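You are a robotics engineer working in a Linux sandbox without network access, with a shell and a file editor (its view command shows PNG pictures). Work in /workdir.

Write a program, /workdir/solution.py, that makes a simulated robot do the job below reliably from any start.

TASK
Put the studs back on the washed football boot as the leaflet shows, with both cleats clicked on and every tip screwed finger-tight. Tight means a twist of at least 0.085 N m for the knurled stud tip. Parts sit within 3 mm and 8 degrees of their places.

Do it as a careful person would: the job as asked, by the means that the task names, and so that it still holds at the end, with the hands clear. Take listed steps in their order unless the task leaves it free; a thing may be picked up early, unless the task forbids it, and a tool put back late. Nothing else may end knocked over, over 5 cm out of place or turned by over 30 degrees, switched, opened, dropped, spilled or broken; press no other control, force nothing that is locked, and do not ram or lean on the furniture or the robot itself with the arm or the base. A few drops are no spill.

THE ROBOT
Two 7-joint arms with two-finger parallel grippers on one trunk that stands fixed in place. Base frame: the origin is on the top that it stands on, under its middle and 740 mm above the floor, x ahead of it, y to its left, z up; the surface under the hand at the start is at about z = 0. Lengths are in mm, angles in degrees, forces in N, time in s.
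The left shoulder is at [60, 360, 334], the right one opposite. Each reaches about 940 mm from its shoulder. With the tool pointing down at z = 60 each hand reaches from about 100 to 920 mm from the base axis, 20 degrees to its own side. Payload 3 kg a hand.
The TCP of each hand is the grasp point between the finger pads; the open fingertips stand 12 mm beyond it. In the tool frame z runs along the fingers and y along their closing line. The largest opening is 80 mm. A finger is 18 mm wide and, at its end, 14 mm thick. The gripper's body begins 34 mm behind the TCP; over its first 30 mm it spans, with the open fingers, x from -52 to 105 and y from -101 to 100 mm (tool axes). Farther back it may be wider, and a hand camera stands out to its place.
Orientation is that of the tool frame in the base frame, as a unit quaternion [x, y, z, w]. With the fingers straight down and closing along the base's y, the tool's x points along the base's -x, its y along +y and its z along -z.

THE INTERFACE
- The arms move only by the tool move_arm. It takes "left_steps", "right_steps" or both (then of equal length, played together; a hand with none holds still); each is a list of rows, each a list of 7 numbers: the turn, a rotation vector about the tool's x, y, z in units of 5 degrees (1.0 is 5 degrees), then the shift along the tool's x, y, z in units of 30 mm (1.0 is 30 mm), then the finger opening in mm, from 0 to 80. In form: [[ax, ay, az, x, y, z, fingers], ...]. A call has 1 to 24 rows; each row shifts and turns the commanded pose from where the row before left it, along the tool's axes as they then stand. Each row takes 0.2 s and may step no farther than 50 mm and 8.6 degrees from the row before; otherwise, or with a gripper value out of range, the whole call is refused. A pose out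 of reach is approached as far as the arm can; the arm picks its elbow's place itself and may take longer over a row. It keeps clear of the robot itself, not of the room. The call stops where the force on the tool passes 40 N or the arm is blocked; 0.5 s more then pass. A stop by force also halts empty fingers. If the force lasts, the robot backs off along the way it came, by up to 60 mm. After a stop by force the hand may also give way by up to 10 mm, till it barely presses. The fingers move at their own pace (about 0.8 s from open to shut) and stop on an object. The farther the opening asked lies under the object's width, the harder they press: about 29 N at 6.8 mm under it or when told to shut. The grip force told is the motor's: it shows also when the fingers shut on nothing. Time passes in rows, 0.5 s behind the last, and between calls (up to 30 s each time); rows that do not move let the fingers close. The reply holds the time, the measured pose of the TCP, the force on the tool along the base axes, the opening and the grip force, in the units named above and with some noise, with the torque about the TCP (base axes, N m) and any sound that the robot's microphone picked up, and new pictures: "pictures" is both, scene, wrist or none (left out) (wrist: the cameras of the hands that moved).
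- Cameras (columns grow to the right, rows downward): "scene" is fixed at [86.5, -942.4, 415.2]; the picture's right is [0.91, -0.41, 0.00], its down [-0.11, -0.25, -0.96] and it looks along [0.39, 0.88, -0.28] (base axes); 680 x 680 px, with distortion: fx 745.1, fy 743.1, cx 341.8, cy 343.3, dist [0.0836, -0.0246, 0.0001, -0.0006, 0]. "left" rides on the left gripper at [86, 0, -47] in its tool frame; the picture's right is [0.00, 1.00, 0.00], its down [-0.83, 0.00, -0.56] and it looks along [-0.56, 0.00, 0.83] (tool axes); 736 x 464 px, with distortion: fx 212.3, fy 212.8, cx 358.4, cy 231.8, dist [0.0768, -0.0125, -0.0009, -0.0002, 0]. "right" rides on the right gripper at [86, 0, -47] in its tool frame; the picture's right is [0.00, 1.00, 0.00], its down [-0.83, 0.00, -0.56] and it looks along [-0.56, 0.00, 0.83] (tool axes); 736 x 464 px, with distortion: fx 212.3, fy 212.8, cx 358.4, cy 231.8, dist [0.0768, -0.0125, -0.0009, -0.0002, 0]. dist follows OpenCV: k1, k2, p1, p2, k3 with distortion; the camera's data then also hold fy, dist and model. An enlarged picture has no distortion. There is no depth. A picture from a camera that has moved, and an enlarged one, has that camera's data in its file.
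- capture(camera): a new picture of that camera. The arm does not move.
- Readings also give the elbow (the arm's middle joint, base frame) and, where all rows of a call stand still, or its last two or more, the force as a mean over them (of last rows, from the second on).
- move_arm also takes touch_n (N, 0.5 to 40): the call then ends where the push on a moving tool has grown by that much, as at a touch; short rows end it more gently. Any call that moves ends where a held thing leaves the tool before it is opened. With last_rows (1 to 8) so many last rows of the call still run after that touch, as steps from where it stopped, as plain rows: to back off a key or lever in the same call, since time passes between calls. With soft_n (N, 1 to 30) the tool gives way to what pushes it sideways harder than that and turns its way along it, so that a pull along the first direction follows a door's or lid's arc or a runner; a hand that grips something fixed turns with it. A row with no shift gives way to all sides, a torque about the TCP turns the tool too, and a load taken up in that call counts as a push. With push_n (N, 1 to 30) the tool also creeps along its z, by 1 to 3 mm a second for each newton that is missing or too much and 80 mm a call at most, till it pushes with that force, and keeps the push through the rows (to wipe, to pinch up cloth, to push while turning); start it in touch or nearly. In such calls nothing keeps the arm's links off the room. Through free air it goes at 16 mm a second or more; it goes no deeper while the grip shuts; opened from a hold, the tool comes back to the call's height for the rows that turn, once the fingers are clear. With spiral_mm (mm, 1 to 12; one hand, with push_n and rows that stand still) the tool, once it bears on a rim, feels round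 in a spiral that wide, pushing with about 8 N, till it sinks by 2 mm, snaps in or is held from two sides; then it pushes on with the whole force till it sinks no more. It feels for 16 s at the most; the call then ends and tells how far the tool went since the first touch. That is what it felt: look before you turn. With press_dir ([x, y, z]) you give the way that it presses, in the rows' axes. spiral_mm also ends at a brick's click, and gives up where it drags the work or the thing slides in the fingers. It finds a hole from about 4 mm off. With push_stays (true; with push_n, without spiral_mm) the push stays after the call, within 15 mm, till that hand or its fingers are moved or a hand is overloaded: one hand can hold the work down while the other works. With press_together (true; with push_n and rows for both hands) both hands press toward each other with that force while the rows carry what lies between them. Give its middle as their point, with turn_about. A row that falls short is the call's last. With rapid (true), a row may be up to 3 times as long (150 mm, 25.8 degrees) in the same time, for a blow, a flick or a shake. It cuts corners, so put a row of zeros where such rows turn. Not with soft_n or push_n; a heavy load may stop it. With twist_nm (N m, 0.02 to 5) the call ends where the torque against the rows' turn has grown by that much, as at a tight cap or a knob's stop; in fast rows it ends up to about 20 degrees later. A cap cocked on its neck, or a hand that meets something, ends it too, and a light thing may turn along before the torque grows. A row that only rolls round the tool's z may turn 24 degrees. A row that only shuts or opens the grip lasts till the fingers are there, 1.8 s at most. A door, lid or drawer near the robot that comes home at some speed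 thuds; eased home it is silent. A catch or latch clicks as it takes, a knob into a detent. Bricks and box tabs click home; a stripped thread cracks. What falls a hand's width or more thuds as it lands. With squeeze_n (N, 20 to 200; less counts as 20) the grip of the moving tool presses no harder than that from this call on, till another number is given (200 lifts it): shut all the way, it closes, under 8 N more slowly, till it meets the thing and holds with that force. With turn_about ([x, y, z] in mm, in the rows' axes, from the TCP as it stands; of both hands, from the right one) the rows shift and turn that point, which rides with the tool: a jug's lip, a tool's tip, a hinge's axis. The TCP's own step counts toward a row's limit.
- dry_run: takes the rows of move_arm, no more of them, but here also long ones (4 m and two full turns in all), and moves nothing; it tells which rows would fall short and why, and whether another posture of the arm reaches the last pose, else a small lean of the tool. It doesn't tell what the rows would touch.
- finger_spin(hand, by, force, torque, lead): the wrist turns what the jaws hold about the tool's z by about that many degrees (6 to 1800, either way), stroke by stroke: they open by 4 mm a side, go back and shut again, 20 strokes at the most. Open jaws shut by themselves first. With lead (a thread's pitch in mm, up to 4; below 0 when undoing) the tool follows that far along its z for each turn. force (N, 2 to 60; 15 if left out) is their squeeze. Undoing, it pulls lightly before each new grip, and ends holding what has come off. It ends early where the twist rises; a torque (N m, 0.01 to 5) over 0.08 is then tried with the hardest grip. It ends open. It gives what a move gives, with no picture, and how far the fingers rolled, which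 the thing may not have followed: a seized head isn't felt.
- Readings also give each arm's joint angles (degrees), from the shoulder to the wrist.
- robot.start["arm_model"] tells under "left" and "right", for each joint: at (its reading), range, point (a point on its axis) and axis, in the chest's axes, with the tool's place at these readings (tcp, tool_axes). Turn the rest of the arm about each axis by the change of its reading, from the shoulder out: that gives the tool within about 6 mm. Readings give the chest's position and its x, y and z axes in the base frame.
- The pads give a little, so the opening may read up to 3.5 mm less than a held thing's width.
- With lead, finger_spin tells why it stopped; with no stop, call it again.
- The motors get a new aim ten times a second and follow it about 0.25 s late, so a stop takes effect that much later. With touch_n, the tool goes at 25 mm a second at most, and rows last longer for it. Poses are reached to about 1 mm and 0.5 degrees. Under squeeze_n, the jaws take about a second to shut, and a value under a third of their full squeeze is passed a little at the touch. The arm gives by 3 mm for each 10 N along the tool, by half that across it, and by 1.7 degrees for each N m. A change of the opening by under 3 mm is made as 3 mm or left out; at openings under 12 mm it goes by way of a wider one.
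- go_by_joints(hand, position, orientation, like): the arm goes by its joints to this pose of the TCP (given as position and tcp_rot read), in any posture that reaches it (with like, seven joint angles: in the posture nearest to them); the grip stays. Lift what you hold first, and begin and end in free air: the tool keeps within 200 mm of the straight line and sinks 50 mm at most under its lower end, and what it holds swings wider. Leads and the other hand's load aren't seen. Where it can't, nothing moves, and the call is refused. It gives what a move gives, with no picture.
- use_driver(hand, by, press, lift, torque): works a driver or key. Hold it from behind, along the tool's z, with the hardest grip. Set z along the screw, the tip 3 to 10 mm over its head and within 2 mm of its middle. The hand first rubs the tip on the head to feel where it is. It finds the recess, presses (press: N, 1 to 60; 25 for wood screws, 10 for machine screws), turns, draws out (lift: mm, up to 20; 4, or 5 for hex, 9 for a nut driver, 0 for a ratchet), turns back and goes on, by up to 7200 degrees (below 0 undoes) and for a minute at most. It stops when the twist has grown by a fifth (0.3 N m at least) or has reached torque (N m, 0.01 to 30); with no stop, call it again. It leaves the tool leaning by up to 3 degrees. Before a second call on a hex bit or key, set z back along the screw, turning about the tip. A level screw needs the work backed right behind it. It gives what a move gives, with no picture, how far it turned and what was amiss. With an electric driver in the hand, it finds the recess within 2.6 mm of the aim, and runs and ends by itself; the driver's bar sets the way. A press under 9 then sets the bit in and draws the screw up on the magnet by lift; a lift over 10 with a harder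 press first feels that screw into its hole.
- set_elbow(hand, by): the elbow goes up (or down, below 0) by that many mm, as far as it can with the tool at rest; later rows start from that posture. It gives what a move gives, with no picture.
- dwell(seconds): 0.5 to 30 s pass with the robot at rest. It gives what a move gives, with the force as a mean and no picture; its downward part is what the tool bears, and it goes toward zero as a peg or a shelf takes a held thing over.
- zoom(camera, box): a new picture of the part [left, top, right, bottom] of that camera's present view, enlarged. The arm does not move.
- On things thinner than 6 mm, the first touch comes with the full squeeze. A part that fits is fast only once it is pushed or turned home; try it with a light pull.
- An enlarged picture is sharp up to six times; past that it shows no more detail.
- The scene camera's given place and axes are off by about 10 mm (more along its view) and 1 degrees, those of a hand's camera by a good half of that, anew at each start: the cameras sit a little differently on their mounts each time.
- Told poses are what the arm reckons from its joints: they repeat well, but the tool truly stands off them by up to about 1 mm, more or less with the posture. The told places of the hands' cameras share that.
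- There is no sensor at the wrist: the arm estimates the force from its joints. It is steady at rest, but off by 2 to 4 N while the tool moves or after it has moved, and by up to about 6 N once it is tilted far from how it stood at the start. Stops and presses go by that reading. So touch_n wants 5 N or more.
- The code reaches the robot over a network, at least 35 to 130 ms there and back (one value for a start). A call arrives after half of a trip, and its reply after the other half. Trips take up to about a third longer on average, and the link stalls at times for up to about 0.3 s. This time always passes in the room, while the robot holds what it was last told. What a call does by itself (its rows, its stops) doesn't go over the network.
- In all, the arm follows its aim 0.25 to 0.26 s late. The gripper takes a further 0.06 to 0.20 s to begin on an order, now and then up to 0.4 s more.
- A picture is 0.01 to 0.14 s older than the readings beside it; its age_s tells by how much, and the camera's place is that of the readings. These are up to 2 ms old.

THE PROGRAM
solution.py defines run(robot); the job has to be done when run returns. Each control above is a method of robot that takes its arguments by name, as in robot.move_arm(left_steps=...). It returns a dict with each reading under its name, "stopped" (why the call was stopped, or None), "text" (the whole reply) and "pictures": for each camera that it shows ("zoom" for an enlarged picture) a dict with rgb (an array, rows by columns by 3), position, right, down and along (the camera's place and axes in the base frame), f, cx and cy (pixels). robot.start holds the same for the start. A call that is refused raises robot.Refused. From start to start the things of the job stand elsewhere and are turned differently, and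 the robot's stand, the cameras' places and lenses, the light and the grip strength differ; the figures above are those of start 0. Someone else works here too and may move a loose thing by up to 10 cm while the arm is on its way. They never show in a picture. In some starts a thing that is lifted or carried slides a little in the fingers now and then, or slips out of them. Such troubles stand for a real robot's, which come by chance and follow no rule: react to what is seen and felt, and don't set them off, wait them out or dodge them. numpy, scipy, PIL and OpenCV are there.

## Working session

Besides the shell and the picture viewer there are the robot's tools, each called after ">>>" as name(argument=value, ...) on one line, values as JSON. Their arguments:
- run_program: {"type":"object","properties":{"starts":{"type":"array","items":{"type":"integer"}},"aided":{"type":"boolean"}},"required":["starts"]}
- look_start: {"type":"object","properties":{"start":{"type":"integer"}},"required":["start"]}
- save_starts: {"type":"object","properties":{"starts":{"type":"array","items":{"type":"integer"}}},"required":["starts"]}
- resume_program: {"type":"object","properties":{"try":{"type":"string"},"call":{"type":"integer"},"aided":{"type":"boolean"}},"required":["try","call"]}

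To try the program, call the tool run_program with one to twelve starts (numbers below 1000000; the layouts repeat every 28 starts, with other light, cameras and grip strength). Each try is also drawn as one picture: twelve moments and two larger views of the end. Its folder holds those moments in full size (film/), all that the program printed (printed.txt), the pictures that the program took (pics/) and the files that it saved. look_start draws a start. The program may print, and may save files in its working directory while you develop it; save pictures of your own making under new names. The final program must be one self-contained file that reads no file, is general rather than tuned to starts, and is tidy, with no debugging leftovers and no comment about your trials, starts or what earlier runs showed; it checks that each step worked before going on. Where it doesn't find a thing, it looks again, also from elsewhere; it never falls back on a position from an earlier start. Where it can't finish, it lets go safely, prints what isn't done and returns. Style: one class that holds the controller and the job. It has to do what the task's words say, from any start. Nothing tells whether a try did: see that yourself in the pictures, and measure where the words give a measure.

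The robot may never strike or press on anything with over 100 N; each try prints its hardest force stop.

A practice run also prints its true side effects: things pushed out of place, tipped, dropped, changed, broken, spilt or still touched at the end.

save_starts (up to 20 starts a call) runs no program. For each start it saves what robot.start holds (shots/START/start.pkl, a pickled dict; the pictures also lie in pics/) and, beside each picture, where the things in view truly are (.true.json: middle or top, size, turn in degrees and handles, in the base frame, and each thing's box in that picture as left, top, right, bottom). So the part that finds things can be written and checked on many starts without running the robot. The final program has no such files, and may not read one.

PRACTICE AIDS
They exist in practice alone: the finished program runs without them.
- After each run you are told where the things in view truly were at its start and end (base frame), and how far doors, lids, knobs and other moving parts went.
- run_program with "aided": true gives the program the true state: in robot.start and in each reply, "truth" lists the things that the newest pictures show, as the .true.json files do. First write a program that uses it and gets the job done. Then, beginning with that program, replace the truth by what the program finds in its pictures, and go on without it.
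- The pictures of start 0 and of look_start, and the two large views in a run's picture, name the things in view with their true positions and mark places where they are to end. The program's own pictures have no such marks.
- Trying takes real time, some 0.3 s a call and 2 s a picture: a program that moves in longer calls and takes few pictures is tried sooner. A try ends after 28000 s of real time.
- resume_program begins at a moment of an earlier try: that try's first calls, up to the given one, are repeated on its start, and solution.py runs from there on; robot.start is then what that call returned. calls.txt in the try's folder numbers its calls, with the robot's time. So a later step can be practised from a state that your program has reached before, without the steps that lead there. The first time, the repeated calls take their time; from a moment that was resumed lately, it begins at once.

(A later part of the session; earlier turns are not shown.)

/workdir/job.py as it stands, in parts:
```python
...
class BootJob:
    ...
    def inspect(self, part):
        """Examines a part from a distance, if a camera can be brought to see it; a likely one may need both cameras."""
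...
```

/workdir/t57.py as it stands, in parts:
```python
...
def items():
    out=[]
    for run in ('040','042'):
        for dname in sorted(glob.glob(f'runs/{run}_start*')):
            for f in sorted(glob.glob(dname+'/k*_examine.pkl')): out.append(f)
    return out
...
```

>>> run_program(starts=[168,171,172,173,174,176,179,180,183,184,188,190])

```text
start 168: the program ran to its end; ended at 1985 s after 1130 calls; force stops 1, the hardest at 40 N; side effects: none; picture: runs/053_start168/film.png
truly, at the start (base frame, mm): orange stud collar middle [228.0, 296.0, 21.0], turned -89.0 degrees; orange stud collar middle [229.0, 246.0, 21.0], turned -89.0 degrees; white stud collar middle [230.0, 197.0, 20.0], turned -89.0 degrees; white stud collar middle [231.0, 147.0, 20.0], turned -89.0 degrees; blue cleat middle [423.0, 10.0, 7.0], turned -38.0 degrees; blue cleat middle [212.0, 94.0, 7.0], turned 157.0 degrees; knurled stud tip middle [442.0, -40.0, 8.0], turned 111.0 degrees; knurled stud tip middle [209.0, -88.0, 8.0], turned 74.0 degrees; knurled stud tip middle [293.0, -284.0, 8.0], turned -156.0 degrees; knurled stud tip middle [364.0, 63.0, 8.0], turned -22.0 degrees; knurled stud tip middle [230.0, -172.0, 8.0], turned 124.0 degrees; knurled stud tip middle [250.0, -392.0, 8.0], turned 78.0 degrees; boot leaflet middle [644.0, -278.0, 133.0], turned -85.0 degrees; football boot middle [290.0, -50.0, 96.0], turned -90.0 degrees; drilled block middle [379.0, -274.0, 9.0], turned -105.0 degrees
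truly, at the end (base frame, mm): orange stud collar middle [312.0, 41.0, 149.0], turned -149.0 degrees; orange stud collar middle [271.0, 42.0, 149.0], turned -131.0 degrees; white stud collar middle [261.0, -53.0, 147.0], turned -126.0 degrees; white stud collar middle [259.0, -99.0, 147.0], turned -36.0 degrees; white stud collar middle [318.0, -100.0, 147.0], turned -123.0 degrees; white stud collar middle [317.0, -55.0, 147.0], turned 117.0 degrees; blue cleat middle [289.0, -77.0, 150.0], turned 49.0 degrees; blue cleat middle [285.0, -139.0, 150.0], turned 156.0 degrees; knurled stud tip middle [270.0, 42.0, 156.0], turned -10.0 degrees; knurled stud tip middle [261.0, -54.0, 153.0], turned 65.0 degrees; knurled stud tip middle [317.0, -100.0, 152.0], turned -179.0 degrees; knurled stud tip middle [317.0, -55.0, 153.0], turned 149.0 degrees; knurled stud tip middle [260.0, -99.0, 152.0], turned 146.0 degrees; knurled stud tip middle [312.0, 41.0, 156.0], turned -115.0 degrees
Trying again: the left hand met something
Trying again: the white collar slipped out of the fingers
Trying again: the white collar has shifted in the fingers
Trying again: the white collar slipped out of the fingers
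Trying again: the tip slipped out of the fingers
Trying again: the fingers met something beside the tip
All studs are on the boot.
clock 1984.8 done 14

start 171: the program ran to its end; ended at 1845 s after 993 calls; force stops 0; side effects: none; picture: runs/053_start171/film.png
truly, at the start (base frame, mm): orange stud collar middle [191.0, 258.0, 21.0], turned -73.0 degrees; orange stud collar middle [206.0, 210.0, 21.0], turned -73.0 degrees; white stud collar middle [220.0, 162.0, 20.0], turned -73.0 degrees; white stud collar middle [234.0, 114.0, 20.0], turned -73.0 degrees; white stud collar middle [239.0, 272.0, 20.0], turned -73.0 degrees; white stud collar middle [253.0, 224.0, 20.0], turned -73.0 degrees; blue cleat middle [395.0, 384.0, 7.0], turned 84.0 degrees; blue cleat middle [286.0, 368.0, 7.0], turned -138.0 degrees; knurled stud tip middle [200.0, -234.0, 8.0], turned 45.0 degrees; knurled stud tip middle [265.0, -282.0, 8.0], turned 125.0 degrees; knurled stud tip middle [416.0, -315.0, 8.0], turned -31.0 degrees; knurled stud tip middle [211.0, -179.0, 8.0], turned -155.0 degrees; knurled stud tip middle [323.0, -412.0, 8.0], turned -171.0 degrees; knurled stud tip middle [422.0, -201.0, 8.0], turned 144.0 degrees; boot leaflet middle [627.0, -247.0, 133.0], turned -94.0 degrees; football boot middle [290.0, -50.0, 96.0], turned -90.0 degrees
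truly, at the end (base frame, mm): orange stud collar middle [315.0, 39.0, 149.0], turned -143.0 degrees; orange stud collar middle [273.0, 41.0, 149.0], turned -117.0 degrees; white stud collar middle [318.0, -57.0, 147.0], turned -126.0 degrees; white stud collar middle [317.0, -103.0, 146.0], turned 0.0 degrees; white stud collar middle [259.0, -101.0, 146.0], turned -17.0 degrees; white stud collar middle [262.0, -55.0, 147.0], turned -66.0 degrees; blue cleat middle [284.0, -141.0, 150.0], turned 165.0 degrees; blue cleat middle [289.0, -79.0, 150.0], turned -124.0 degrees; knurled stud tip middle [315.0, 39.0, 156.0], turned -139.0 degrees; knurled stud tip middle [273.0, 40.0, 156.0], turned -130.0 degrees; knurled stud tip middle [317.0, -103.0, 152.0], turned -107.0 degrees; knurled stud tip middle [259.0, -100.0, 152.0], turned -159.0 degrees; knurled stud tip middle [318.0, -58.0, 153.0], turned -26.0 degrees; knurled stud tip middle [262.0, -55.0, 153.0], turned -141.0 degrees
All studs are on the boot.
clock 1844.9 done 14

start 172: the program ran to its end; ended at 1941 s after 1050 calls; force stops 0; side effects: none; picture: runs/053_start172/film.png
truly, at the start (base frame, mm): orange stud collar middle [344.0, 413.0, 21.0], turned -101.0 degrees; orange stud collar middle [335.0, 364.0, 21.0], turned -101.0 degrees; white stud collar middle [325.0, 315.0, 20.0], turned -101.0 degrees; white stud collar middle [316.0, 266.0, 20.0], turned -101.0 degrees; white stud collar middle [394.0, 404.0, 20.0], turned -101.0 degrees; white stud collar middle [384.0, 354.0, 20.0], turned -101.0 degrees; blue cleat middle [384.0, 145.0, 7.0], turned 138.0 degrees; blue cleat middle [357.0, -36.0, 7.0], turned -2.0 degrees; knurled stud tip middle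 [403.0, -317.0, 8.0], turned -173.0 degrees; knurled stud tip middle [410.0, 26.0, 8.0], turned -4.0 degrees; knurled stud tip middle [210.0, -208.0, 8.0], turned 131.0 degrees; knurled stud tip middle [360.0, -300.0, 8.0], turned -62.0 degrees; knurled stud tip middle [231.0, -91.0, 8.0], turned 142.0 degrees; knurled stud tip middle [426.0, -167.0, 8.0], turned 43.0 degrees; football boot middle [290.0, 50.0, 96.0], turned -90.0 degrees; boot leaflet middle [595.0, -166.0, 133.0], turned -94.0 degrees
truly, at the end (base frame, mm): orange stud collar middle [311.0, 140.0, 149.0], turned -125.0 degrees; orange stud collar middle [269.0, 139.0, 149.0], turned 146.0 degrees; white stud collar middle [262.0, 43.0, 147.0], turned 79.0 degrees; white stud collar middle [318.0, 44.0, 147.0], turned 69.0 degrees; white stud collar middle [319.0, -1.0, 146.0], turned 0.0 degrees; white stud collar middle [261.0, -1.0, 147.0], turned -85.0 degrees; blue cleat middle [290.0, 21.0, 150.0], turned -23.0 degrees; blue cleat middle [288.0, -41.0, 150.0], turned 8.0 degrees; knurled stud tip middle [268.0, 140.0, 156.0], turned -97.0 degrees; knurled stud tip middle [320.0, -1.0, 152.0], turned 98.0 degrees; knurled stud tip middle [262.0, 43.0, 153.0], turned -15.0 degrees; knurled stud tip middle [310.0, 140.0, 156.0], turned 49.0 degrees; knurled stud tip middle [262.0, -2.0, 152.0], turned 86.0 degrees; knurled stud tip middle [318.0, 44.0, 153.0], turned -81.0 degrees
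Trying again: the cleat slipped out of the fingers
Trying again: the white collar has shifted in the fingers
All studs are on the boot.
clock 1940.7 done 14

start 173: the program ran to its end; ended at 1993 s after 1033 calls; force stops 0; side effects: none; picture: runs/053_start173/film.png
truly, at the start (base frame, mm): orange stud collar middle [329.0, 247.0, 21.0], turned -74.0 degrees; orange stud collar middle [343.0, 198.0, 21.0], turned -74.0 degrees; white stud collar middle [356.0, 150.0, 20.0], turned -74.0 degrees; white stud collar middle [370.0, 102.0, 20.0], turned -74.0 degrees; white stud collar middle [378.0, 260.0, 20.0], turned -74.0 degrees; white stud collar middle [391.0, 212.0, 20.0], turned -74.0 degrees; blue cleat middle [166.0, 216.0, 7.0], turned 124.0 degrees; blue cleat middle [307.0, -51.0, 7.0], turned -97.0 degrees; knurled stud tip middle [365.0, -183.0, 8.0], turned 125.0 degrees; knurled stud tip middle [376.0, -395.0, 8.0], turned 119.0 degrees; knurled stud tip middle [183.0, -212.0, 8.0], turned -43.0 degrees; knurled stud tip middle [153.0, -53.0, 8.0], turned -51.0 degrees; knurled stud tip middle [167.0, -105.0, 8.0], turned 71.0 degrees; knurled stud tip middle [362.0, -361.0, 8.0], turned 12.0 degrees; boot leaflet middle [589.0, -287.0, 133.0], turned -91.0 degrees; football boot middle [240.0, -50.0, 96.0], turned -90.0 degrees
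truly, at the end (base frame, mm): orange stud collar middle [261.0, 39.0, 149.0], turned -36.0 degrees; orange stud collar middle [219.0, 39.0, 149.0], turned 141.0 degrees; white stud collar middle [212.0, -57.0, 147.0], turned -112.0 degrees; white stud collar middle [267.0, -57.0, 147.0], turned 71.0 degrees; white stud collar middle [268.0, -102.0, 146.0], turned 60.0 degrees; white stud collar middle [210.0, -102.0, 146.0], turned -92.0 degrees; blue cleat middle [239.0, -80.0, 150.0], turned -154.0 degrees; blue cleat middle [236.0, -142.0, 150.0], turned 22.0 degrees; knurled stud tip middle [267.0, -57.0, 152.0], turned -168.0 degrees; knurled stud tip middle [261.0, 39.0, 156.0], turned 61.0 degrees; knurled stud tip middle [219.0, 39.0, 156.0], turned -94.0 degrees; knurled stud tip middle [268.0, -102.0, 152.0], turned 81.0 degrees; knurled stud tip middle [210.0, -102.0, 152.0], turned 112.0 degrees; knurled stud tip middle [211.0, -57.0, 153.0], turned -2.0 degrees
All studs are on the boot.
clock 1993.4 done 14

start 174: the program ran to its end; ended at 2003 s after 1121 calls; force stops 0; side effects: none; picture: runs/053_start174/film.png
truly, at the start (base frame, mm): orange stud collar middle [358.0, 67.0, 21.0], turned -89.0 degrees; orange stud collar middle [358.0, 17.0, 21.0], turned -89.0 degrees; white stud collar middle [359.0, -33.0, 20.0], turned -89.0 degrees; white stud collar middle [359.0, -83.0, 20.0], turned -89.0 degrees; white stud collar middle [408.0, 68.0, 20.0], turned -89.0 degrees; white stud collar middle [408.0, 18.0, 20.0], turned -89.0 degrees; blue cleat middle [213.0, -45.0, 7.0], turned -55.0 degrees; knurled stud tip middle [184.0, -468.0, 8.0], turned 136.0 degrees; knurled stud tip middle [345.0, -579.0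, 8.0], turned 52.0 degrees; knurled stud tip middle [329.0, -241.0, 8.0], turned 33.0 degrees; knurled stud tip middle [359.0, -443.0, 8.0], turned -141.0 degrees; knurled stud tip middle [306.0, -557.0, 8.0], turned 85.0 degrees; knurled stud tip middle [328.0, -176.0, 8.0], turned -109.0 degrees; boot leaflet middle [557.0, -475.0, 133.0], turned -79.0 degrees; football boot middle [240.0, -200.0, 96.0], turned -90.0 degrees; drilled block middle [270.0, -450.0, 9.0], turned -90.0 degrees
truly, at the end (base frame, mm): orange stud collar middle [224.0, -108.0, 149.0], turned -171.0 degrees; orange stud collar middle [266.0, -109.0, 149.0], turned 174.0 degrees; white stud collar middle [268.0, -206.0, 147.0], turned 87.0 degrees; white stud collar middle [213.0, -203.0, 147.0], turned 64.0 degrees; white stud collar middle [268.0, -250.0, 146.0], turned -6.0 degrees; white stud collar middle [210.0, -248.0, 147.0], turned -53.0 degrees; blue cleat middle [235.0, -289.0, 150.0], turned 111.0 degrees; blue cleat middle [240.0, -227.0, 150.0], turned -37.0 degrees; knurled stud tip middle [213.0, -203.0, 153.0], turned -15.0 degrees; knurled stud tip middle [224.0, -108.0, 156.0], turned -123.0 degrees; knurled stud tip middle [210.0, -248.0, 152.0], turned 107.0 degrees; knurled stud tip middle [269.0, -206.0, 153.0], turned 75.0 degrees; knurled stud tip middle [266.0, -109.0, 156.0], turned -25.0 degrees; knurled stud tip middle [268.0, -251.0, 152.0], turned -17.0 degrees
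Trying again: the white collar has shifted in the fingers
All studs are on the boot.
clock 2002.8 done 14

start 176: the program ran to its end; ended at 1815 s after 966 calls; force stops 0; side effects: none; picture: runs/053_start176/film.png
truly, at the start (base frame, mm): orange stud collar middle [389.0, 305.0, 21.0], turned -89.0 degrees; orange stud collar middle [390.0, 255.0, 21.0], turned -89.0 degrees; white stud collar middle [390.0, 205.0, 20.0], turned -89.0 degrees; white stud collar middle [391.0, 155.0, 20.0], turned -89.0 degrees; white stud collar middle [439.0, 305.0, 20.0], turned -89.0 degrees; white stud collar middle [440.0, 255.0, 20.0], turned -89.0 degrees; blue cleat middle [473.0, 186.0, 7.0], turned 103.0 degrees; blue cleat middle [314.0, 150.0, 7.0], turned 174.0 degrees; knurled stud tip middle [382.0, -354.0, 8.0], turned -169.0 degrees; knurled stud tip middle [421.0, -144.0, 8.0], turned -58.0 degrees; knurled stud tip middle [418.0, -189.0, 8.0], turned -148.0 degrees; knurled stud tip middle [392.0, -82.0, 8.0], turned 123.0 degrees; football boot middle [290.0, 0.0, 96.0], turned -90.0 degrees; boot leaflet middle [637.0, -238.0, 133.0], turned -90.0 degrees
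truly, at the end (base frame, mm): orange stud collar middle [314.0, 90.0, 149.0], turned 114.0 degrees; orange stud collar middle [272.0, 91.0, 149.0], turned 165.0 degrees; white stud collar middle [263.0, -4.0, 147.0], turned -140.0 degrees; white stud collar middle [317.0, -6.0, 147.0], turned 106.0 degrees; white stud collar middle [317.0, -51.0, 146.0], turned -8.0 degrees; white stud collar middle [259.0, -49.0, 147.0], turned -98.0 degrees; blue cleat middle [284.0, -90.0, 150.0], turned 10.0 degrees; blue cleat middle [289.0, -28.0, 150.0], turned 103.0 degrees; knurled stud tip middle [272.0, 91.0, 156.0], turned 178.0 degrees; knurled stud tip middle [260.0, -49.0, 152.0], turned -119.0 degrees; knurled stud tip middle [318.0, -51.0, 152.0], turned 32.0 degrees; knurled stud tip middle [318.0, -6.0, 153.0], turned 153.0 degrees; knurled stud tip middle [314.0, 90.0, 156.0], turned -31.0 degrees; knurled stud tip middle [262.0, -4.0, 153.0], turned 174.0 degrees
All studs are on the boot.
clock 1815.4 done 14

start 179: the program ran to its end; ended at 1942 s after 1019 calls; force stops 0; side effects: none; picture: runs/053_start179/film.png
truly, at the start (base frame, mm): orange stud collar middle [230.0, 299.0, 21.0], turned -78.0 degrees; orange stud collar middle [241.0, 250.0, 21.0], turned -78.0 degrees; white stud collar middle [251.0, 201.0, 20.0], turned -78.0 degrees; white stud collar middle [262.0, 152.0, 20.0], turned -78.0 degrees; white stud collar middle [279.0, 310.0, 20.0], turned -78.0 degrees; white stud collar middle [289.0, 261.0, 20.0], turned -78.0 degrees; blue cleat middle [208.0, 7.0, 7.0], turned 59.0 degrees; blue cleat middle [381.0, 240.0, 7.0], turned 0.0 degrees; knurled stud tip middle [250.0, -165.0, 7.0], turned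 -168.0 degrees; knurled stud tip middle [225.0, -136.0, 8.0], turned -6.0 degrees; knurled stud tip middle [255.0, -385.0, 8.0], turned 110.0 degrees; knurled stud tip middle [327.0, -396.0, 8.0], turned -86.0 degrees; knurled stud tip middle [270.0, -438.0, 8.0], turned 73.0 degrees; knurled stud tip middle [400.0, -257.0, 8.0], turned 111.0 degrees; boot leaflet middle [542.0, -401.0, 133.0], turned -96.0 degrees; drilled block middle [320.0, -300.0, 9.0], turned -90.0 degrees
truly, at the end (base frame, mm): orange stud collar middle [309.0, 39.0, 149.0], turned -160.0 degrees; orange stud collar middle [267.0, 39.0, 149.0], turned -119.0 degrees; white stud collar middle [317.0, -57.0, 147.0], turned 73.0 degrees; white stud collar middle [261.0, -102.0, 147.0], turned -121.0 degrees; white stud collar middle [318.0, -102.0, 146.0], turned 98.0 degrees; white stud collar middle [262.0, -56.0, 147.0], turned -62.0 degrees; blue cleat middle [287.0, -142.0, 150.0], turned 19.0 degrees; blue cleat middle [289.0, -79.0, 150.0], turned 3.0 degrees; knurled stud tip middle [317.0, -56.0, 153.0], turned 140.0 degrees; knurled stud tip middle [261.0, -57.0, 153.0], turned -117.0 degrees; knurled stud tip middle [309.0, 40.0, 156.0], turned 11.0 degrees; knurled stud tip middle [267.0, 39.0, 156.0], turned -11.0 degrees
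Trying again: the right hand met something
All studs are on the boot.
clock 1942.4 done 14

start 180: the program ran to its end; ended at 2293 s after 1225 calls; force stops 0; side effects: none; picture: runs/053_start180/film.png
truly, at the start (base frame, mm): orange stud collar middle [377.0, 448.0, 21.0], turned -113.0 degrees; orange stud collar middle [358.0, 402.0, 21.0], turned -113.0 degrees; white stud collar middle [339.0, 356.0, 20.0], turned -113.0 degrees; white stud collar middle [320.0, 309.0, 20.0], turned -113.0 degrees; white stud collar middle [423.0, 429.0, 20.0], turned -113.0 degrees; white stud collar middle [404.0, 383.0, 20.0], turned -113.0 degrees; blue cleat middle [376.0, 210.0, 7.0], turned 13.0 degrees; blue cleat middle [277.0, -35.0, 7.0], turned -73.0 degrees; knurled stud tip middle [331.0, 222.0, 8.0], turned -128.0 degrees; knurled stud tip middle [210.0, -60.0, 8.0], turned -60.0 degrees; knurled stud tip middle [346.0, -5.0, 8.0], turned -90.0 degrees; knurled stud tip middle [162.0, -246.0, 8.0], turned -97.0 degrees; knurled stud tip middle [361.0, 127.0, 8.0], turned -163.0 degrees; knurled stud tip middle [226.0, -290.0, 8.0], turned 158.0 degrees; boot leaflet middle [587.0, -119.0, 133.0], turned -93.0 degrees; peg board middle [372.0, 369.0, 10.0], turned -113.0 degrees
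truly, at the end (base frame, mm): orange stud collar middle [265.0, 188.0, 149.0], turned 125.0 degrees; orange stud collar middle [225.0, 190.0, 149.0], turned -108.0 degrees; white stud collar middle [214.0, 94.0, 147.0], turned -176.0 degrees; white stud collar middle [269.0, 92.0, 147.0], turned 57.0 degrees; white stud collar middle [268.0, 47.0, 146.0], turned -33.0 degrees; white stud collar middle [211.0, 49.0, 146.0], turned -118.0 degrees; blue cleat middle [240.0, 71.0, 150.0], turned 102.0 degrees; blue cleat middle [235.0, 8.0, 150.0], turned 95.0 degrees; knurled stud tip middle [211.0, 49.0, 152.0], turned 165.0 degrees; knurled stud tip middle [269.0, 92.0, 153.0], turned -143.0 degrees; knurled stud tip middle [224.0, 190.0, 156.0], turned 20.0 degrees; knurled stud tip middle [269.0, 47.0, 152.0], turned -87.0 degrees; knurled stud tip middle [213.0, 94.0, 153.0], turned -97.0 degrees; knurled stud tip middle [266.0, 188.0, 156.0], turned 51.0 degrees
Trying again: the tip slipped out of the fingers
Trying again: the tip is not home
Trying again: the tip slipped out of the fingers
All studs are on the boot.
clock 2292.7 done 14

start 183: the program ran to its end; ended at 1740 s after 941 calls; force stops 0; side effects: none; picture: runs/053_start183/film.png
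truly, at the start (base frame, mm): orange stud collar middle [349.0, 300.0, 21.0], turned -80.0 degrees; orange stud collar middle [358.0, 250.0, 21.0], turned -80.0 degrees; white stud collar middle [366.0, 201.0, 20.0], turned -80.0 degrees; white stud collar middle [374.0, 152.0, 20.0], turned -80.0 degrees; white stud collar middle [399.0, 308.0, 20.0], turned -80.0 degrees; white stud collar middle [407.0, 259.0, 20.0], turned -80.0 degrees; blue cleat middle [252.0, 356.0, 7.0], turned -28.0 degrees; blue cleat middle [232.0, 306.0, 7.0], turned -170.0 degrees; knurled stud tip middle [385.0, -423.0, 8.0], turned -156.0 degrees; knurled stud tip middle [412.0, -44.0, 8.0], turned 21.0 degrees; knurled stud tip middle [338.0, -447.0, 8.0], turned -106.0 degrees; knurled stud tip middle [249.0, -228.0, 8.0], turned -76.0 degrees; knurled stud tip middle [351.0, -389.0, 8.0], turned -170.0 degrees; boot leaflet middle [653.0, -259.0, 133.0], turned -89.0 degrees; football boot middle [290.0, -50.0, 96.0], turned -90.0 degrees; peg board middle [386.0, 230.0, 10.0], turned -80.0 degrees
truly, at the end (base frame, mm): orange stud collar middle [316.0, 42.0, 149.0], turned -149.0 degrees; orange stud collar middle [276.0, 43.0, 149.0], turned 136.0 degrees; white stud collar middle [265.0, -52.0, 147.0], turned 178.0 degrees; white stud collar middle [320.0, -54.0, 147.0], turned 76.0 degrees; white stud collar middle [320.0, -100.0, 147.0], turned -125.0 degrees; white stud collar middle [262.0, -98.0, 147.0], turned -105.0 degrees; blue cleat middle [286.0, -138.0, 150.0], turned 102.0 degrees; blue cleat middle [292.0, -76.0, 150.0], turned -128.0 degrees; knurled stud tip middle [275.0, 43.0, 156.0], turned 90.0 degrees; knurled stud tip middle [320.0, -99.0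, 152.0], turned -143.0 degrees; knurled stud tip middle [262.0, -97.0, 152.0], turned 145.0 degrees; knurled stud tip middle [317.0, 42.0, 156.0], turned 114.0 degrees; knurled stud tip middle [320.0, -54.0, 153.0], turned -111.0 degrees; knurled stud tip middle [264.0, -52.0, 153.0], turned -73.0 degrees
All studs are on the boot.
clock 1740.1 done 14

start 184: the program ran to its end; ended at 1773 s after 984 calls; force stops 0; side effects: none; picture: runs/053_start184/film.png
truly, at the start (base frame, mm): orange stud collar middle [419.0, 330.0, 21.0], turned -98.0 degrees; orange stud collar middle [412.0, 280.0, 21.0], turned -98.0 degrees; white stud collar middle [405.0, 231.0, 20.0], turned -98.0 degrees; white stud collar middle [398.0, 181.0, 20.0], turned -98.0 degrees; white stud collar middle [468.0, 323.0, 20.0], turned -98.0 degrees; white stud collar middle [461.0, 273.0, 20.0], turned -98.0 degrees; blue cleat middle [216.0, 110.0, 7.0], turned 79.0 degrees; blue cleat middle [219.0, 156.0, 7.0], turned 37.0 degrees; knurled stud tip middle [346.0, -112.0, 8.0], turned -158.0 degrees; knurled stud tip middle [237.0, -245.0, 8.0], turned -72.0 degrees; knurled stud tip middle [398.0, -186.0, 8.0], turned -5.0 degrees; knurled stud tip middle [379.0, -264.0, 8.0], turned -90.0 degrees; knurled stud tip middle [237.0, -277.0, 8.0], turned 1.0 degrees; knurled stud tip middle [396.0, -155.0, 8.0], turned 36.0 degrees; boot leaflet middle [624.0, -182.0, 133.0], turned -86.0 degrees; peg board middle [433.0, 252.0, 10.0], turned -98.0 degrees
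truly, at the end (base frame, mm): orange stud collar middle [270.0, 138.0, 149.0], turned 79.0 degrees; orange stud collar middle [312.0, 138.0, 149.0], turned 73.0 degrees; white stud collar middle [318.0, 42.0, 147.0], turned 103.0 degrees; white stud collar middle [262.0, 43.0, 147.0], turned -138.0 degrees; white stud collar middle [318.0, -3.0, 146.0], turned -3.0 degrees; white stud collar middle [260.0, -2.0, 146.0], turned -105.0 degrees; blue cleat middle [285.0, -42.0, 150.0], turned -138.0 degrees; blue cleat middle [289.0, 20.0, 150.0], turned 160.0 degrees; knurled stud tip middle [260.0, -2.0, 152.0], turned -11.0 degrees; knurled stud tip middle [312.0, 138.0, 156.0], turned 118.0 degrees; knurled stud tip middle [318.0, -3.0, 152.0], turned -121.0 degrees; knurled stud tip middle [318.0, 42.0, 153.0], turned 129.0 degrees; knurled stud tip middle [270.0, 139.0, 156.0], turned -177.0 degrees; knurled stud tip middle [262.0, 43.0, 153.0], turned 143.0 degrees
All studs are on the boot.
clock 1772.8 done 14

start 188: the program ran to its end; ended at 1736 s after 934 calls; force stops 0; side effects: none; picture: runs/053_start188/film.png
truly, at the start (base frame, mm): orange stud collar middle [235.0, 318.0, 21.0], turned -92.0 degrees; orange stud collar middle [233.0, 269.0, 21.0], turned -92.0 degrees; white stud collar middle [231.0, 219.0, 20.0], turned -92.0 degrees; white stud collar middle [229.0, 169.0, 20.0], turned -92.0 degrees; white stud collar middle [285.0, 317.0, 20.0], turned -92.0 degrees; white stud collar middle [283.0, 267.0, 20.0], turned -92.0 degrees; blue cleat middle [418.0, 4.0, 7.0], turned 131.0 degrees; blue cleat middle [222.0, 369.0, 7.0], turned -62.0 degrees; knurled stud tip middle [196.0, -160.0, 8.0],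 turned 149.0 degrees; knurled stud tip middle [411.0, -225.0, 7.0], turned 4.0 degrees; knurled stud tip middle [415.0, -177.0, 8.0], turned 159.0 degrees; knurled stud tip middle [423.0, 79.0, 8.0], turned 177.0 degrees; knurled stud tip middle [330.0, -326.0, 9.0], turned -103.0 degrees; knurled stud tip middle [255.0, -364.0, 8.0], turned -145.0 degrees; boot leaflet middle [637.0, -238.0, 133.0], turned -89.0 degrees; football boot middle [290.0, 0.0, 96.0], turned -90.0 degrees
truly, at the end (base frame, mm): orange stud collar middle [315.0, 89.0, 149.0], turned 154.0 degrees; orange stud collar middle [274.0, 90.0, 149.0], turned -113.0 degrees; white stud collar middle [260.0, -50.0, 147.0], turned -44.0 degrees; white stud collar middle [317.0, -52.0, 146.0], turned -25.0 degrees; white stud collar middle [318.0, -7.0, 147.0], turned 146.0 degrees; white stud collar middle [263.0, -5.0, 147.0], turned -76.0 degrees; blue cleat middle [289.0, -28.0, 150.0], turned -77.0 degrees; blue cleat middle [284.0, -91.0, 150.0], turned 0.0 degrees; knurled stud tip middle [315.0, 89.0, 156.0], turned 121.0 degrees; knurled stud tip middle [259.0, -50.0, 152.0], turned 151.0 degrees; knurled stud tip middle [273.0, 91.0, 156.0], turned -91.0 degrees; knurled stud tip middle [262.0, -5.0, 153.0], turned 11.0 degrees; knurled stud tip middle [317.0, -52.0, 152.0], turned 124.0 degrees; knurled stud tip middle [318.0, -7.0, 153.0], turned -11.0 degrees
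All studs are on the boot.
clock 1735.8 done 14

start 190: the program ran to its end; ended at 1588 s after 867 calls; force stops 0; side effects: none; picture: runs/053_start190/film.png
truly, at the start (base frame, mm): orange stud collar middle [301.0, 327.0, 21.0], turned -80.0 degrees; orange stud collar middle [309.0, 278.0, 21.0], turned -80.0 degrees; white stud collar middle [318.0, 229.0, 20.0], turned -80.0 degrees; white stud collar middle [326.0, 179.0, 20.0], turned -80.0 degrees; white stud collar middle [351.0, 336.0, 20.0], turned -80.0 degrees; white stud collar middle [359.0, 286.0, 20.0], turned -80.0 degrees; blue cleat middle [209.0, 170.0, 7.0], turned -80.0 degrees; blue cleat middle [411.0, 120.0, 7.0], turned 103.0 degrees; knurled stud tip middle [238.0, -298.0, 8.0], turned 95.0 degrees; knurled stud tip middle [327.0, -390.0, 8.0], turned -17.0 degrees; knurled stud tip middle [399.0, -50.0, 8.0], turned 78.0 degrees; knurled stud tip middle [404.0, -309.0, 8.0], turned -24.0 degrees; knurled stud tip middle [416.0, -92.0, 8.0], turned 118.0 degrees; knurled stud tip middle [263.0, -184.0, 8.0], turned 10.0 degrees; boot leaflet middle [629.0, -248.0, 133.0], turned -99.0 degrees; football boot middle [290.0, -50.0, 96.0], turned -90.0 degrees
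truly, at the end (base frame, mm): orange stud collar middle [270.0, 42.0, 149.0], turned 160.0 degrees; orange stud collar middle [313.0, 41.0, 149.0], turned -144.0 degrees; white stud collar middle [262.0, -54.0, 147.0], turned -173.0 degrees; white stud collar middle [317.0, -55.0, 147.0], turned 50.0 degrees; white stud collar middle [318.0, -100.0, 147.0], turned 82.0 degrees; white stud collar middle [261.0, -99.0, 147.0], turned 5.0 degrees; blue cleat middle [289.0, -77.0, 150.0], turned -147.0 degrees; blue cleat middle [286.0, -139.0, 150.0], turned -154.0 degrees; knurled stud tip middle [318.0, -55.0, 153.0], turned 85.0 degrees; knurled stud tip middle [312.0, 41.0, 156.0], turned 87.0 degrees; knurled stud tip middle [318.0, -100.0, 152.0], turned -72.0 degrees; knurled stud tip middle [262.0, -54.0, 153.0], turned 15.0 degrees; knurled stud tip middle [260.0, -99.0, 152.0], turned -42.0 degrees; knurled stud tip middle [270.0, 42.0, 156.0], turned 50.0 degrees
All studs are on the boot.
clock 1588.2 done 14
```

```bash
cd /workdir; cmp job.py v/job_053.py; echo == 168; grep -n -B4 -A3 "met something\|passed its limit" runs/053_start168/log.txt | cut -c1-210 | head -50; echo == 179; grep -n -B3 -A2 "met something" runs/053_start179/log.txt | cut -c1-210; grep "excess .* tip\|finger_spin.*rose" runs/053_start179/log.txt | cut -c1-110; echo == 180; grep -n -B9 -A8 "is not home" runs/053_start180/log.txt | cut -c1-190
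```

```text
== 168
20-234    offer left [  0.  -27.  147.3] -> None p[290.5 -76.7 158.2] F[0.6 0.9 1.8] w12.8 g43.8 sunk3.3 held[ 0.2 -0.1  6.6] 
21-234    wriggle left [  0.  -27.  147.3] 1.8 -> None p[290.5 -76.7 158.2] F[0.6 0.9 1.8] w12.8 g43.8 sunk3.3 held[ 0.2 -0.1  6.6] 
22-239    excess left cleat [  0.  -27.  147.3] -> 0.9  
23-246    ! move_arm ['heard: snap'] None
24:247    ! move_arm [] stopped in row 1 (left hand): the force on the tool passed its limit at 40 N (the readings are from after the 
25:247   click_on RAISED Trouble('the left hand met something') p[290.2 -77.1 170.5] F[-1.6  1.1  0.9] w1.6 g0.1
26:247  next_step RAISED Trouble('the left hand met something') 
27-258    excess left cleat [  0.  -27.  147.3] -> -0.1  
28-258   make_good left cleat [  0.  -27.  147.3] -> True  
29-262   excess left cleat [  0.  -27.  147.3] -> -0.1  
--
224-1670  next_step  -> None DONE boot[289.9 -48.2   0.7] cpu11
225-1670   plan_fetch 1 <r [296  44   0  -5   9] c3.8 (tip [ 293.1 -284.     8. ]  2.00)> 
226-1684   examine right -> (tip [ 293.5 -284.5    8. ]  2.00) k68 w21.1  
227-1693     descend [ 1.2 -0.3 -1.6] STOP
228:1693   pick RAISED Trouble('the fingers met something beside the tip') p[ 294.5 -287.2   18.4] F[-4.4 -0.5  3.8] w21.1 g0.0 [-14.5  17.8  13.2 161.6  59.2  40.7   3.9]
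229:1693  next_step RAISED Trouble('the fingers met something beside the tip') 
230-1699   plan_fetch 1 <l [344  37   0  -5   9] c1.5 (tip [ 293.5 -284.5    8. ]  2.00)> 
231-1718   examine left -> (tip [ 293.  -283.9    8. ]  2.00) k69 w21.0  
232-1726     descend [ 0.3  0.4 -0.1] 
== 179
200-1746     descend [ 0.1 -0.2  0. ] 
201-1749    check_grip right -> (tip [ 2.4  0.4 10.1] [0.86, 0.0, -0.51] 0.79) k63 w12.6  
202-1779    ! move_arm [] stopped in row 21 (right hand): the arm was blocked; the commanded pose is now the measured one
203:1779    travel RAISED Trouble('the right hand met something') p[501.1 -34.5 233.2] F[ 1.9 -0.4 -0.2] w12.6 g30.8 [ -48.    90.2   94.   117.2  128.   -28.2 -182.7]
204:1779   put_aside RAISED Trouble('the right hand met something') p[501.1 -34.5 233.2] F[ 1.9 -0.4 -0.2] w12.6 g30.8
205:1779  next_step RAISED Trouble('the right hand met something') 
206-1779   check_grip right -> (tip [ 0.6 -0.6 10.1] [0.86, 0.0, -0.51] 0.78) k64 w12.6  
207-1806  put_aside right left right -> None <r [] c3.5 (tip [ 320.6 -364.6   26. ]  2.00)> 
670    ! finger_spin [] the twist at the wrist rose to the torque asked for 120.0 3 57.0 -41.3
675   excess right tip [-21.  91. 150.] -> 0.0  
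916    ! finger_spin [] the twist at the wrist rose to the torque asked for 121.0 3 -152.7 -56.1
921   excess left tip [ 21.  91. 150.] -> 0.3  
1304    ! finger_spin [] the twist at the wrist rose to the torque asked for 119.0 4 39.7 -53.3
1309   excess right tip [-28.   -5.  146.4] -> 0.0  
1517    ! finger_spin [] the twist at the wrist rose to the torque asked for 110.0 3 68.5 -31.4
1522   excess right tip [ 28.   -5.  146.4] -> -0.3  
1708    ! finger_spin [] the twist at the wrist rose to the torque asked for 115.0 3 58.0 -39.3
1713   excess right tip [-29.  -50.  146.4] -> -0.3  
1931    ! finger_spin [] the twist at the wrist rose to the torque asked for 110.0 3 -145.8 -45.4
1936   excess left tip [ 29.  -50.  146.4] -> -0.1  
== 180
175-1346     check_grip left -> (tip [ 0.1 -0.2 10.7]  0.63) k57 w12.9  
176-1346      bare [269.9  91.8 146.8] -> False  
177-1346     sight_seat left [ 28.   -5.  146.4] -> [269.9  91.8 146.8] k58 w12.9  
178-1351       descend [-0.1 -0.1 -2.8] 
179-1353    offer left [ 28.   -5.  146.4] -> None p[270.7  91.5 166.2] F[-0.9 -1.7 -0.2] w12.9 g29.0 sunk0.5 held[ 0.3 -0.2 10.8] 
180-1413    ! finger_spin [] None 400.0 3 49.9 -158.5
181-1468    ! finger_spin [] the twist at the wrist rose to the torque asked for 312.0 6 -158.5 41.1
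182-1468   screw_in left [ 28.   -5.  146.4] -> None p[269.3  92.3 163.4] F[ 0.1 -0.5 -1.3] w21.8 g0.1 
183-1472   excess left tip [ 28.   -5.  146.4] -> 5.2  
184:1472  next_step RAISED Trouble('the tip is not home') 
185-1491    excess right tip [ 28.   -5.  146.4] -> 0.1  
186-1497      descend [-0.5  0.8  0.3] 
187-1510    ! finger_spin [] the twist at the wrist rose to the torque asked for 2.0 2 -142.9 -121.0
188-1510   make_good right tip [ 28.   -5.  146.4] -> True  
189-1516   excess right tip [ 28.   -5.  146.4] -> -0.0  
190-1517  next_step  -> None DONE boot[239.3  97.6   0.1] 
191-1517   plan_fetch 2 <r [200  -8   0  -5   9] c0.8 (tip [331.3 221.6   8. ]  2.00)> 
192-1530   examine right -> (tip [331.5 221.7   8. ]  2.00) k59 w21.0  
```

View /workdir/runs/053_start179/film.png

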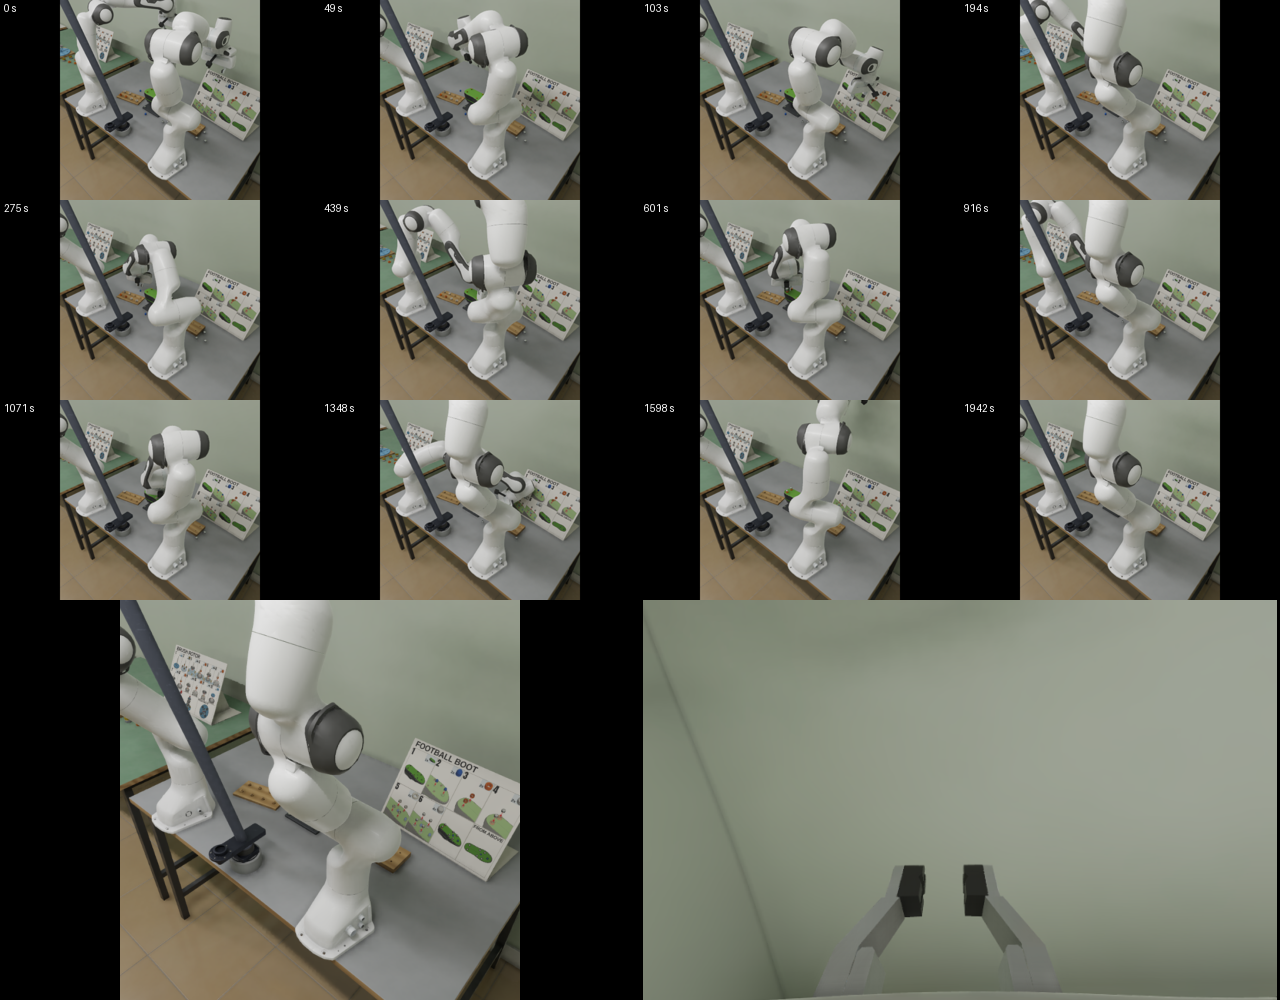

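```bash
cd /workdir && cmp job.py v/job_053.py && cp job.py solution.py && python -c "
import solution, inspect
print([n for n,o in vars(solution).items() if inspect.isclass(o) and o.__module__=='solution'])
print([n for n,o in vars(solution).items() if inspect.isfunction(o) and o.__module__=='solution'])
" && wc solution.py && grep -n "open(\|pickle\|import \|truth\|print(" solution.py && sed -n 1,140p solution.py
```

```text
['Trouble', 'BootJob']
['run']
  1882  12655 106927 solution.py
5:import itertools
6:from collections import Counter
7:from operator import itemgetter
9:import cv2
10:import numpy as np
11:from scipy.optimize import least_squares, minimize
12:from scipy.spatial import ConvexHull
13:from scipy.spatial.distance import cdist
14:from scipy.spatial.transform import Rotation
1856:                print(f"Trying again: {trouble}")
1872:            print(f"Giving up: {trouble}")
1876:            print(f"The arms stay where they are: {trouble}")
1878:        print(f"Not fitted: {undone}" if undone else "All studs are on the boot.")
"""Puts the cleats, collars and tips back on a football boot that stands sole up.

Lengths are in mm, angles in degrees; places are in the base frame unless a name says otherwise.
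"""
import itertools
from collections import Counter
from operator import itemgetter

import cv2
import numpy as np
from scipy.optimize import least_squares, minimize
from scipy.spatial import ConvexHull
from scipy.spatial.distance import cdist
from scipy.spatial.transform import Rotation

HANDS = ("left", "right")
UP = np.array([0.0, 0.0, 1.0])
COST = itemgetter("cost")

# The arms: link offsets in each link's own axes, and the signs that mirror the left arm's joints.
UPPER_ARM = np.array([82.5, 0.0, 316.0])
FOREARM = np.array([-82.5, 0.0, 384.0])
WRIST = np.array([-88.0, 0.0, 207.0])
MIRROR = {"left": np.array([-1, 1, -1, 1, -1, 1, -1]), "right": np.ones(7)}
# How far the fingertips stand beyond the TCP, and the opening under which the fingers are empty.
FINGERTIP = 12.0
EMPTY = 3.5
# The posture of an idle arm, a place of work that is near neither arm's base, and where a hand with a part can wait.
PARKED = np.array([0.0, -40, 0, 65, 0, 90, -30])
AFAR = np.array([700.0, 0, 0])
REFUGES = {"left": np.array([330.0, 180, 230]), "right": np.array([330.0, -180, 230])}
# A journey's least bend of the wrist, and the rounds of finding its route: (clearance, steps, ceiling for a part).
WRIST_BEND = 5.0
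ROUTINGS = ((25, 50, 250), (14, 120, 250), (14, 200, 340), (8, 300, 380), (8, 400, np.inf))
# Balls (x, y, z, radius) that enclose a hand with its camera, in the tool frame.
PALM = np.array([[0, y, z, 48] for y in (-65, 0, 65) for z in (-60, -110)]
                + [[0, -35, -10, 32], [0, 35, -10, 32], [90, 0, -67, 24], [50, 0, -80, 24]], float)

# The leaflet: the lean of its face, and its green drawings as (across, up the face, half width, half height).
LEAFLET_LEAN = np.radians(63.0)
DRAWINGS = np.array([[152, 197, 46, 19], [58, 182, 48, 27], [-67, 174, 37, 23], [-173, 170, 24, 23],
                     [134, 51, 68, 30], [32, 39, 38, 27], [-53, 74, 48, 20], [-151, 68, 47, 16]])

# The wooden boards and the plate of the boot's stand (length, width, height), and the shoulders of the board's pins.
BOARDS = {"peg board": (200, 100, 12), "block": (150, 100, 18)}
PLATE = (100, 154, 10)
PINS = np.array([[x, y, 16.0] for x in (-75, -25, 25, 75) for y in (-25, 25)])

# The boot, from its middle, with the heel toward +y: its seats, the height of a bush's rim and of the sole, the
# stand's bolts, and sections of its body as (y, half width, level where it narrows, underside, half width there).
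BUSHES = np.array([[-21, 91, 150.0], [21, 91, 150.0], [-28, -5, 146.4], [28, -5, 146.4],
                   [-29, -50, 146.4], [29, -50, 146.4]])
PEGS = np.array([[0, -27, 147.3], [-3, -90, 147.3]])
SEATS = np.vstack([BUSHES, PEGS])
RIM = 1.1
SOLE = 141.0
DECK = 143.5
BOLTS = np.array([[x, y, 12] for x in (-38, 38) for y in (-9, 119)])
SECTIONS = [(-131, 8, 115, 110, 4), (-120, 25, 116, 105, 14), (-100, 38, 118, 97, 16), (-70, 46, 116, 86, 18),
            (-45, 48, 112, 75, 20), (-20, 46, 106, 63, 20), (10, 43, 98, 41, 18), (80, 39, 98, 42, 23),
            (100, 37, 98, 42, 20), (115, 29, 98, 43, 13), (125, 16, 100, 55, 6), (130, 6, 100, 95, 3)]

# The leaflet's steps, in their order.
STEPS = [(kind, seat) for kind, seats in (("cleat", PEGS), ("orange", BUSHES[:2]), ("tip", BUSHES[:2]),
                                          ("white", BUSHES[2:]), ("tip", BUSHES[2:])) for seat in seats]
COLLARS = ("orange", "white")
NAMES = {"cleat": "cleat", "orange": "orange collar", "white": "white collar", "tip": "tip"}
# How far the top of each part stands over its seat's top when it is home, and by how much that may be missed.
TOPS = {"cleat": 10.0, "orange": 4.1, "white": 4.1, "tip": 14.5}
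SEATED = 1.6
# Screwing: the thread's pitch, and the twists (N m) that are asked for, the second if the fingers slip at the first.
PITCH = 0.8
TWISTS = (0.105, 0.09)
# Rolls of the tool, to and fro, that ease a part onto its seat.
WRIGGLE = (13, 13, -13, -13, -13, -13, 13, 13)
# Grips at the table: tilts of the tool, veerings of the way out of a cramped one, and the most that a roomy one costs.
TILTS = (0, 8, -8, 16, -16, 24, -24, -30, 30, -36, 37, 44, 47, 50, 55, 60)
VEERS = [size * np.array([x, y, 0]) for size in (0.15, 0.4) for x in (-1, 0, 1) for y in (-1, 0, 1)]
ROOMY = 4.0
# Places to look down on, from the boot's middle, in rounds.
LOOKOUTS = [np.array([[-100, 0], [70, 250], [120, 0], [70, -250]]),
            np.array([[-90, 170], [170, 150], [170, -150], [-90, -170]]),
            np.array([[20, 430], [230, 380], [300, 100], [20, -430]])]
# Places on the stand's plate that the boot hides from above.
NOOKS = np.array([[x, y, 0] for x in (-30, 30) for y in range(15, 110, 18)])
# The merit of a listed part that showed clearly from high above, and of one that was seen closely.
LIKELY = 1.35
SURE = 2.0

# The parts: (radius, height) outlines about their middles; the tilts at which they can rest; the height of the
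# body that the pads take; how far above a standing part's foot the fingertips stay; the opening that they read.
SHAPES = {
    "cleat": {"profile": np.array([[0, -1], [3.2, -1], [3.2, -7], [6.5, -7], [6.95, -6.5], [6.95, 1], [4.3, 6.95],
                                   [0, 6.95]]),
              "tilts": (0, 90, 113, 180), "grip": -3.0, "fingertips": 1.5, "width": 12.8},
    "orange": {"profile": np.array([[5.5, -4.3], [6.2, -5], [8.3, -5], [8.95, -4.3], [8.95, 4.3], [8.3, 5], [6.2, 5],
                                    [5.5, 4.3]]),
               "tilts": (0, 90), "grip": 0.0, "fingertips": 2.0, "width": 16.7},
    "white": {"profile": np.array([[5.5, -2.8], [6.2, -3.5], [8.3, -3.5], [8.95, -2.8], [8.95, 2.8], [8.3, 3.5],
                                   [6.2, 3.5], [5.5, 2.8]]),
              "tilts": (0, 90), "grip": 0.0, "fingertips": 1.3, "width": 16.7},
    "tip": {"profile": np.array([[0, -8], [2.45, -8], [2.45, -2.5], [6.85, -2.5], [6.85, 5.5], [4.4, 8], [0, 8]]),
            "tilts": (0, 51, 90, 135, 180), "grip": 1.5, "fingertips": 6.8, "width": 12.6},
}


class Trouble(Exception):
    """A step did not work."""


class BootJob:
    """The controller of both arms and the job."""

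    def __init__(self, robot):
        self.robot = robot
        self.state = robot.start
        model = robot.start["arm_model"]
        self.shoulder = {h: np.add(robot.start["chest position"], model[h]["point"][1]) for h in HANDS}
        self.limits = {h: np.array(model[h]["range"], float) for h in HANDS}
        self.opening = dict.fromkeys(HANDS, 80.0)
        self.mount = {h: np.zeros(6) for h in HANDS}
        self.lens = {h: self.lens_in_tool(h) for h in HANDS}
        self.tint = {h: np.ones(3, np.float32) for h in HANDS}
        self.sole = {}
        self.boot = None
        self.leaflet = None
        self.boards = {}
        self.loose = []
        self.blanks = []
        self.lost = []
        self.failed = []
        self.memo = {}
        self.dice = np.random.default_rng(0)
        self.done = {}
        self.begun = set()
        self.doubted = set()
        self.adrift = False
        self.snapped = False
        self.underway = None
        self.held = dict.fromkeys(HANDS)
```

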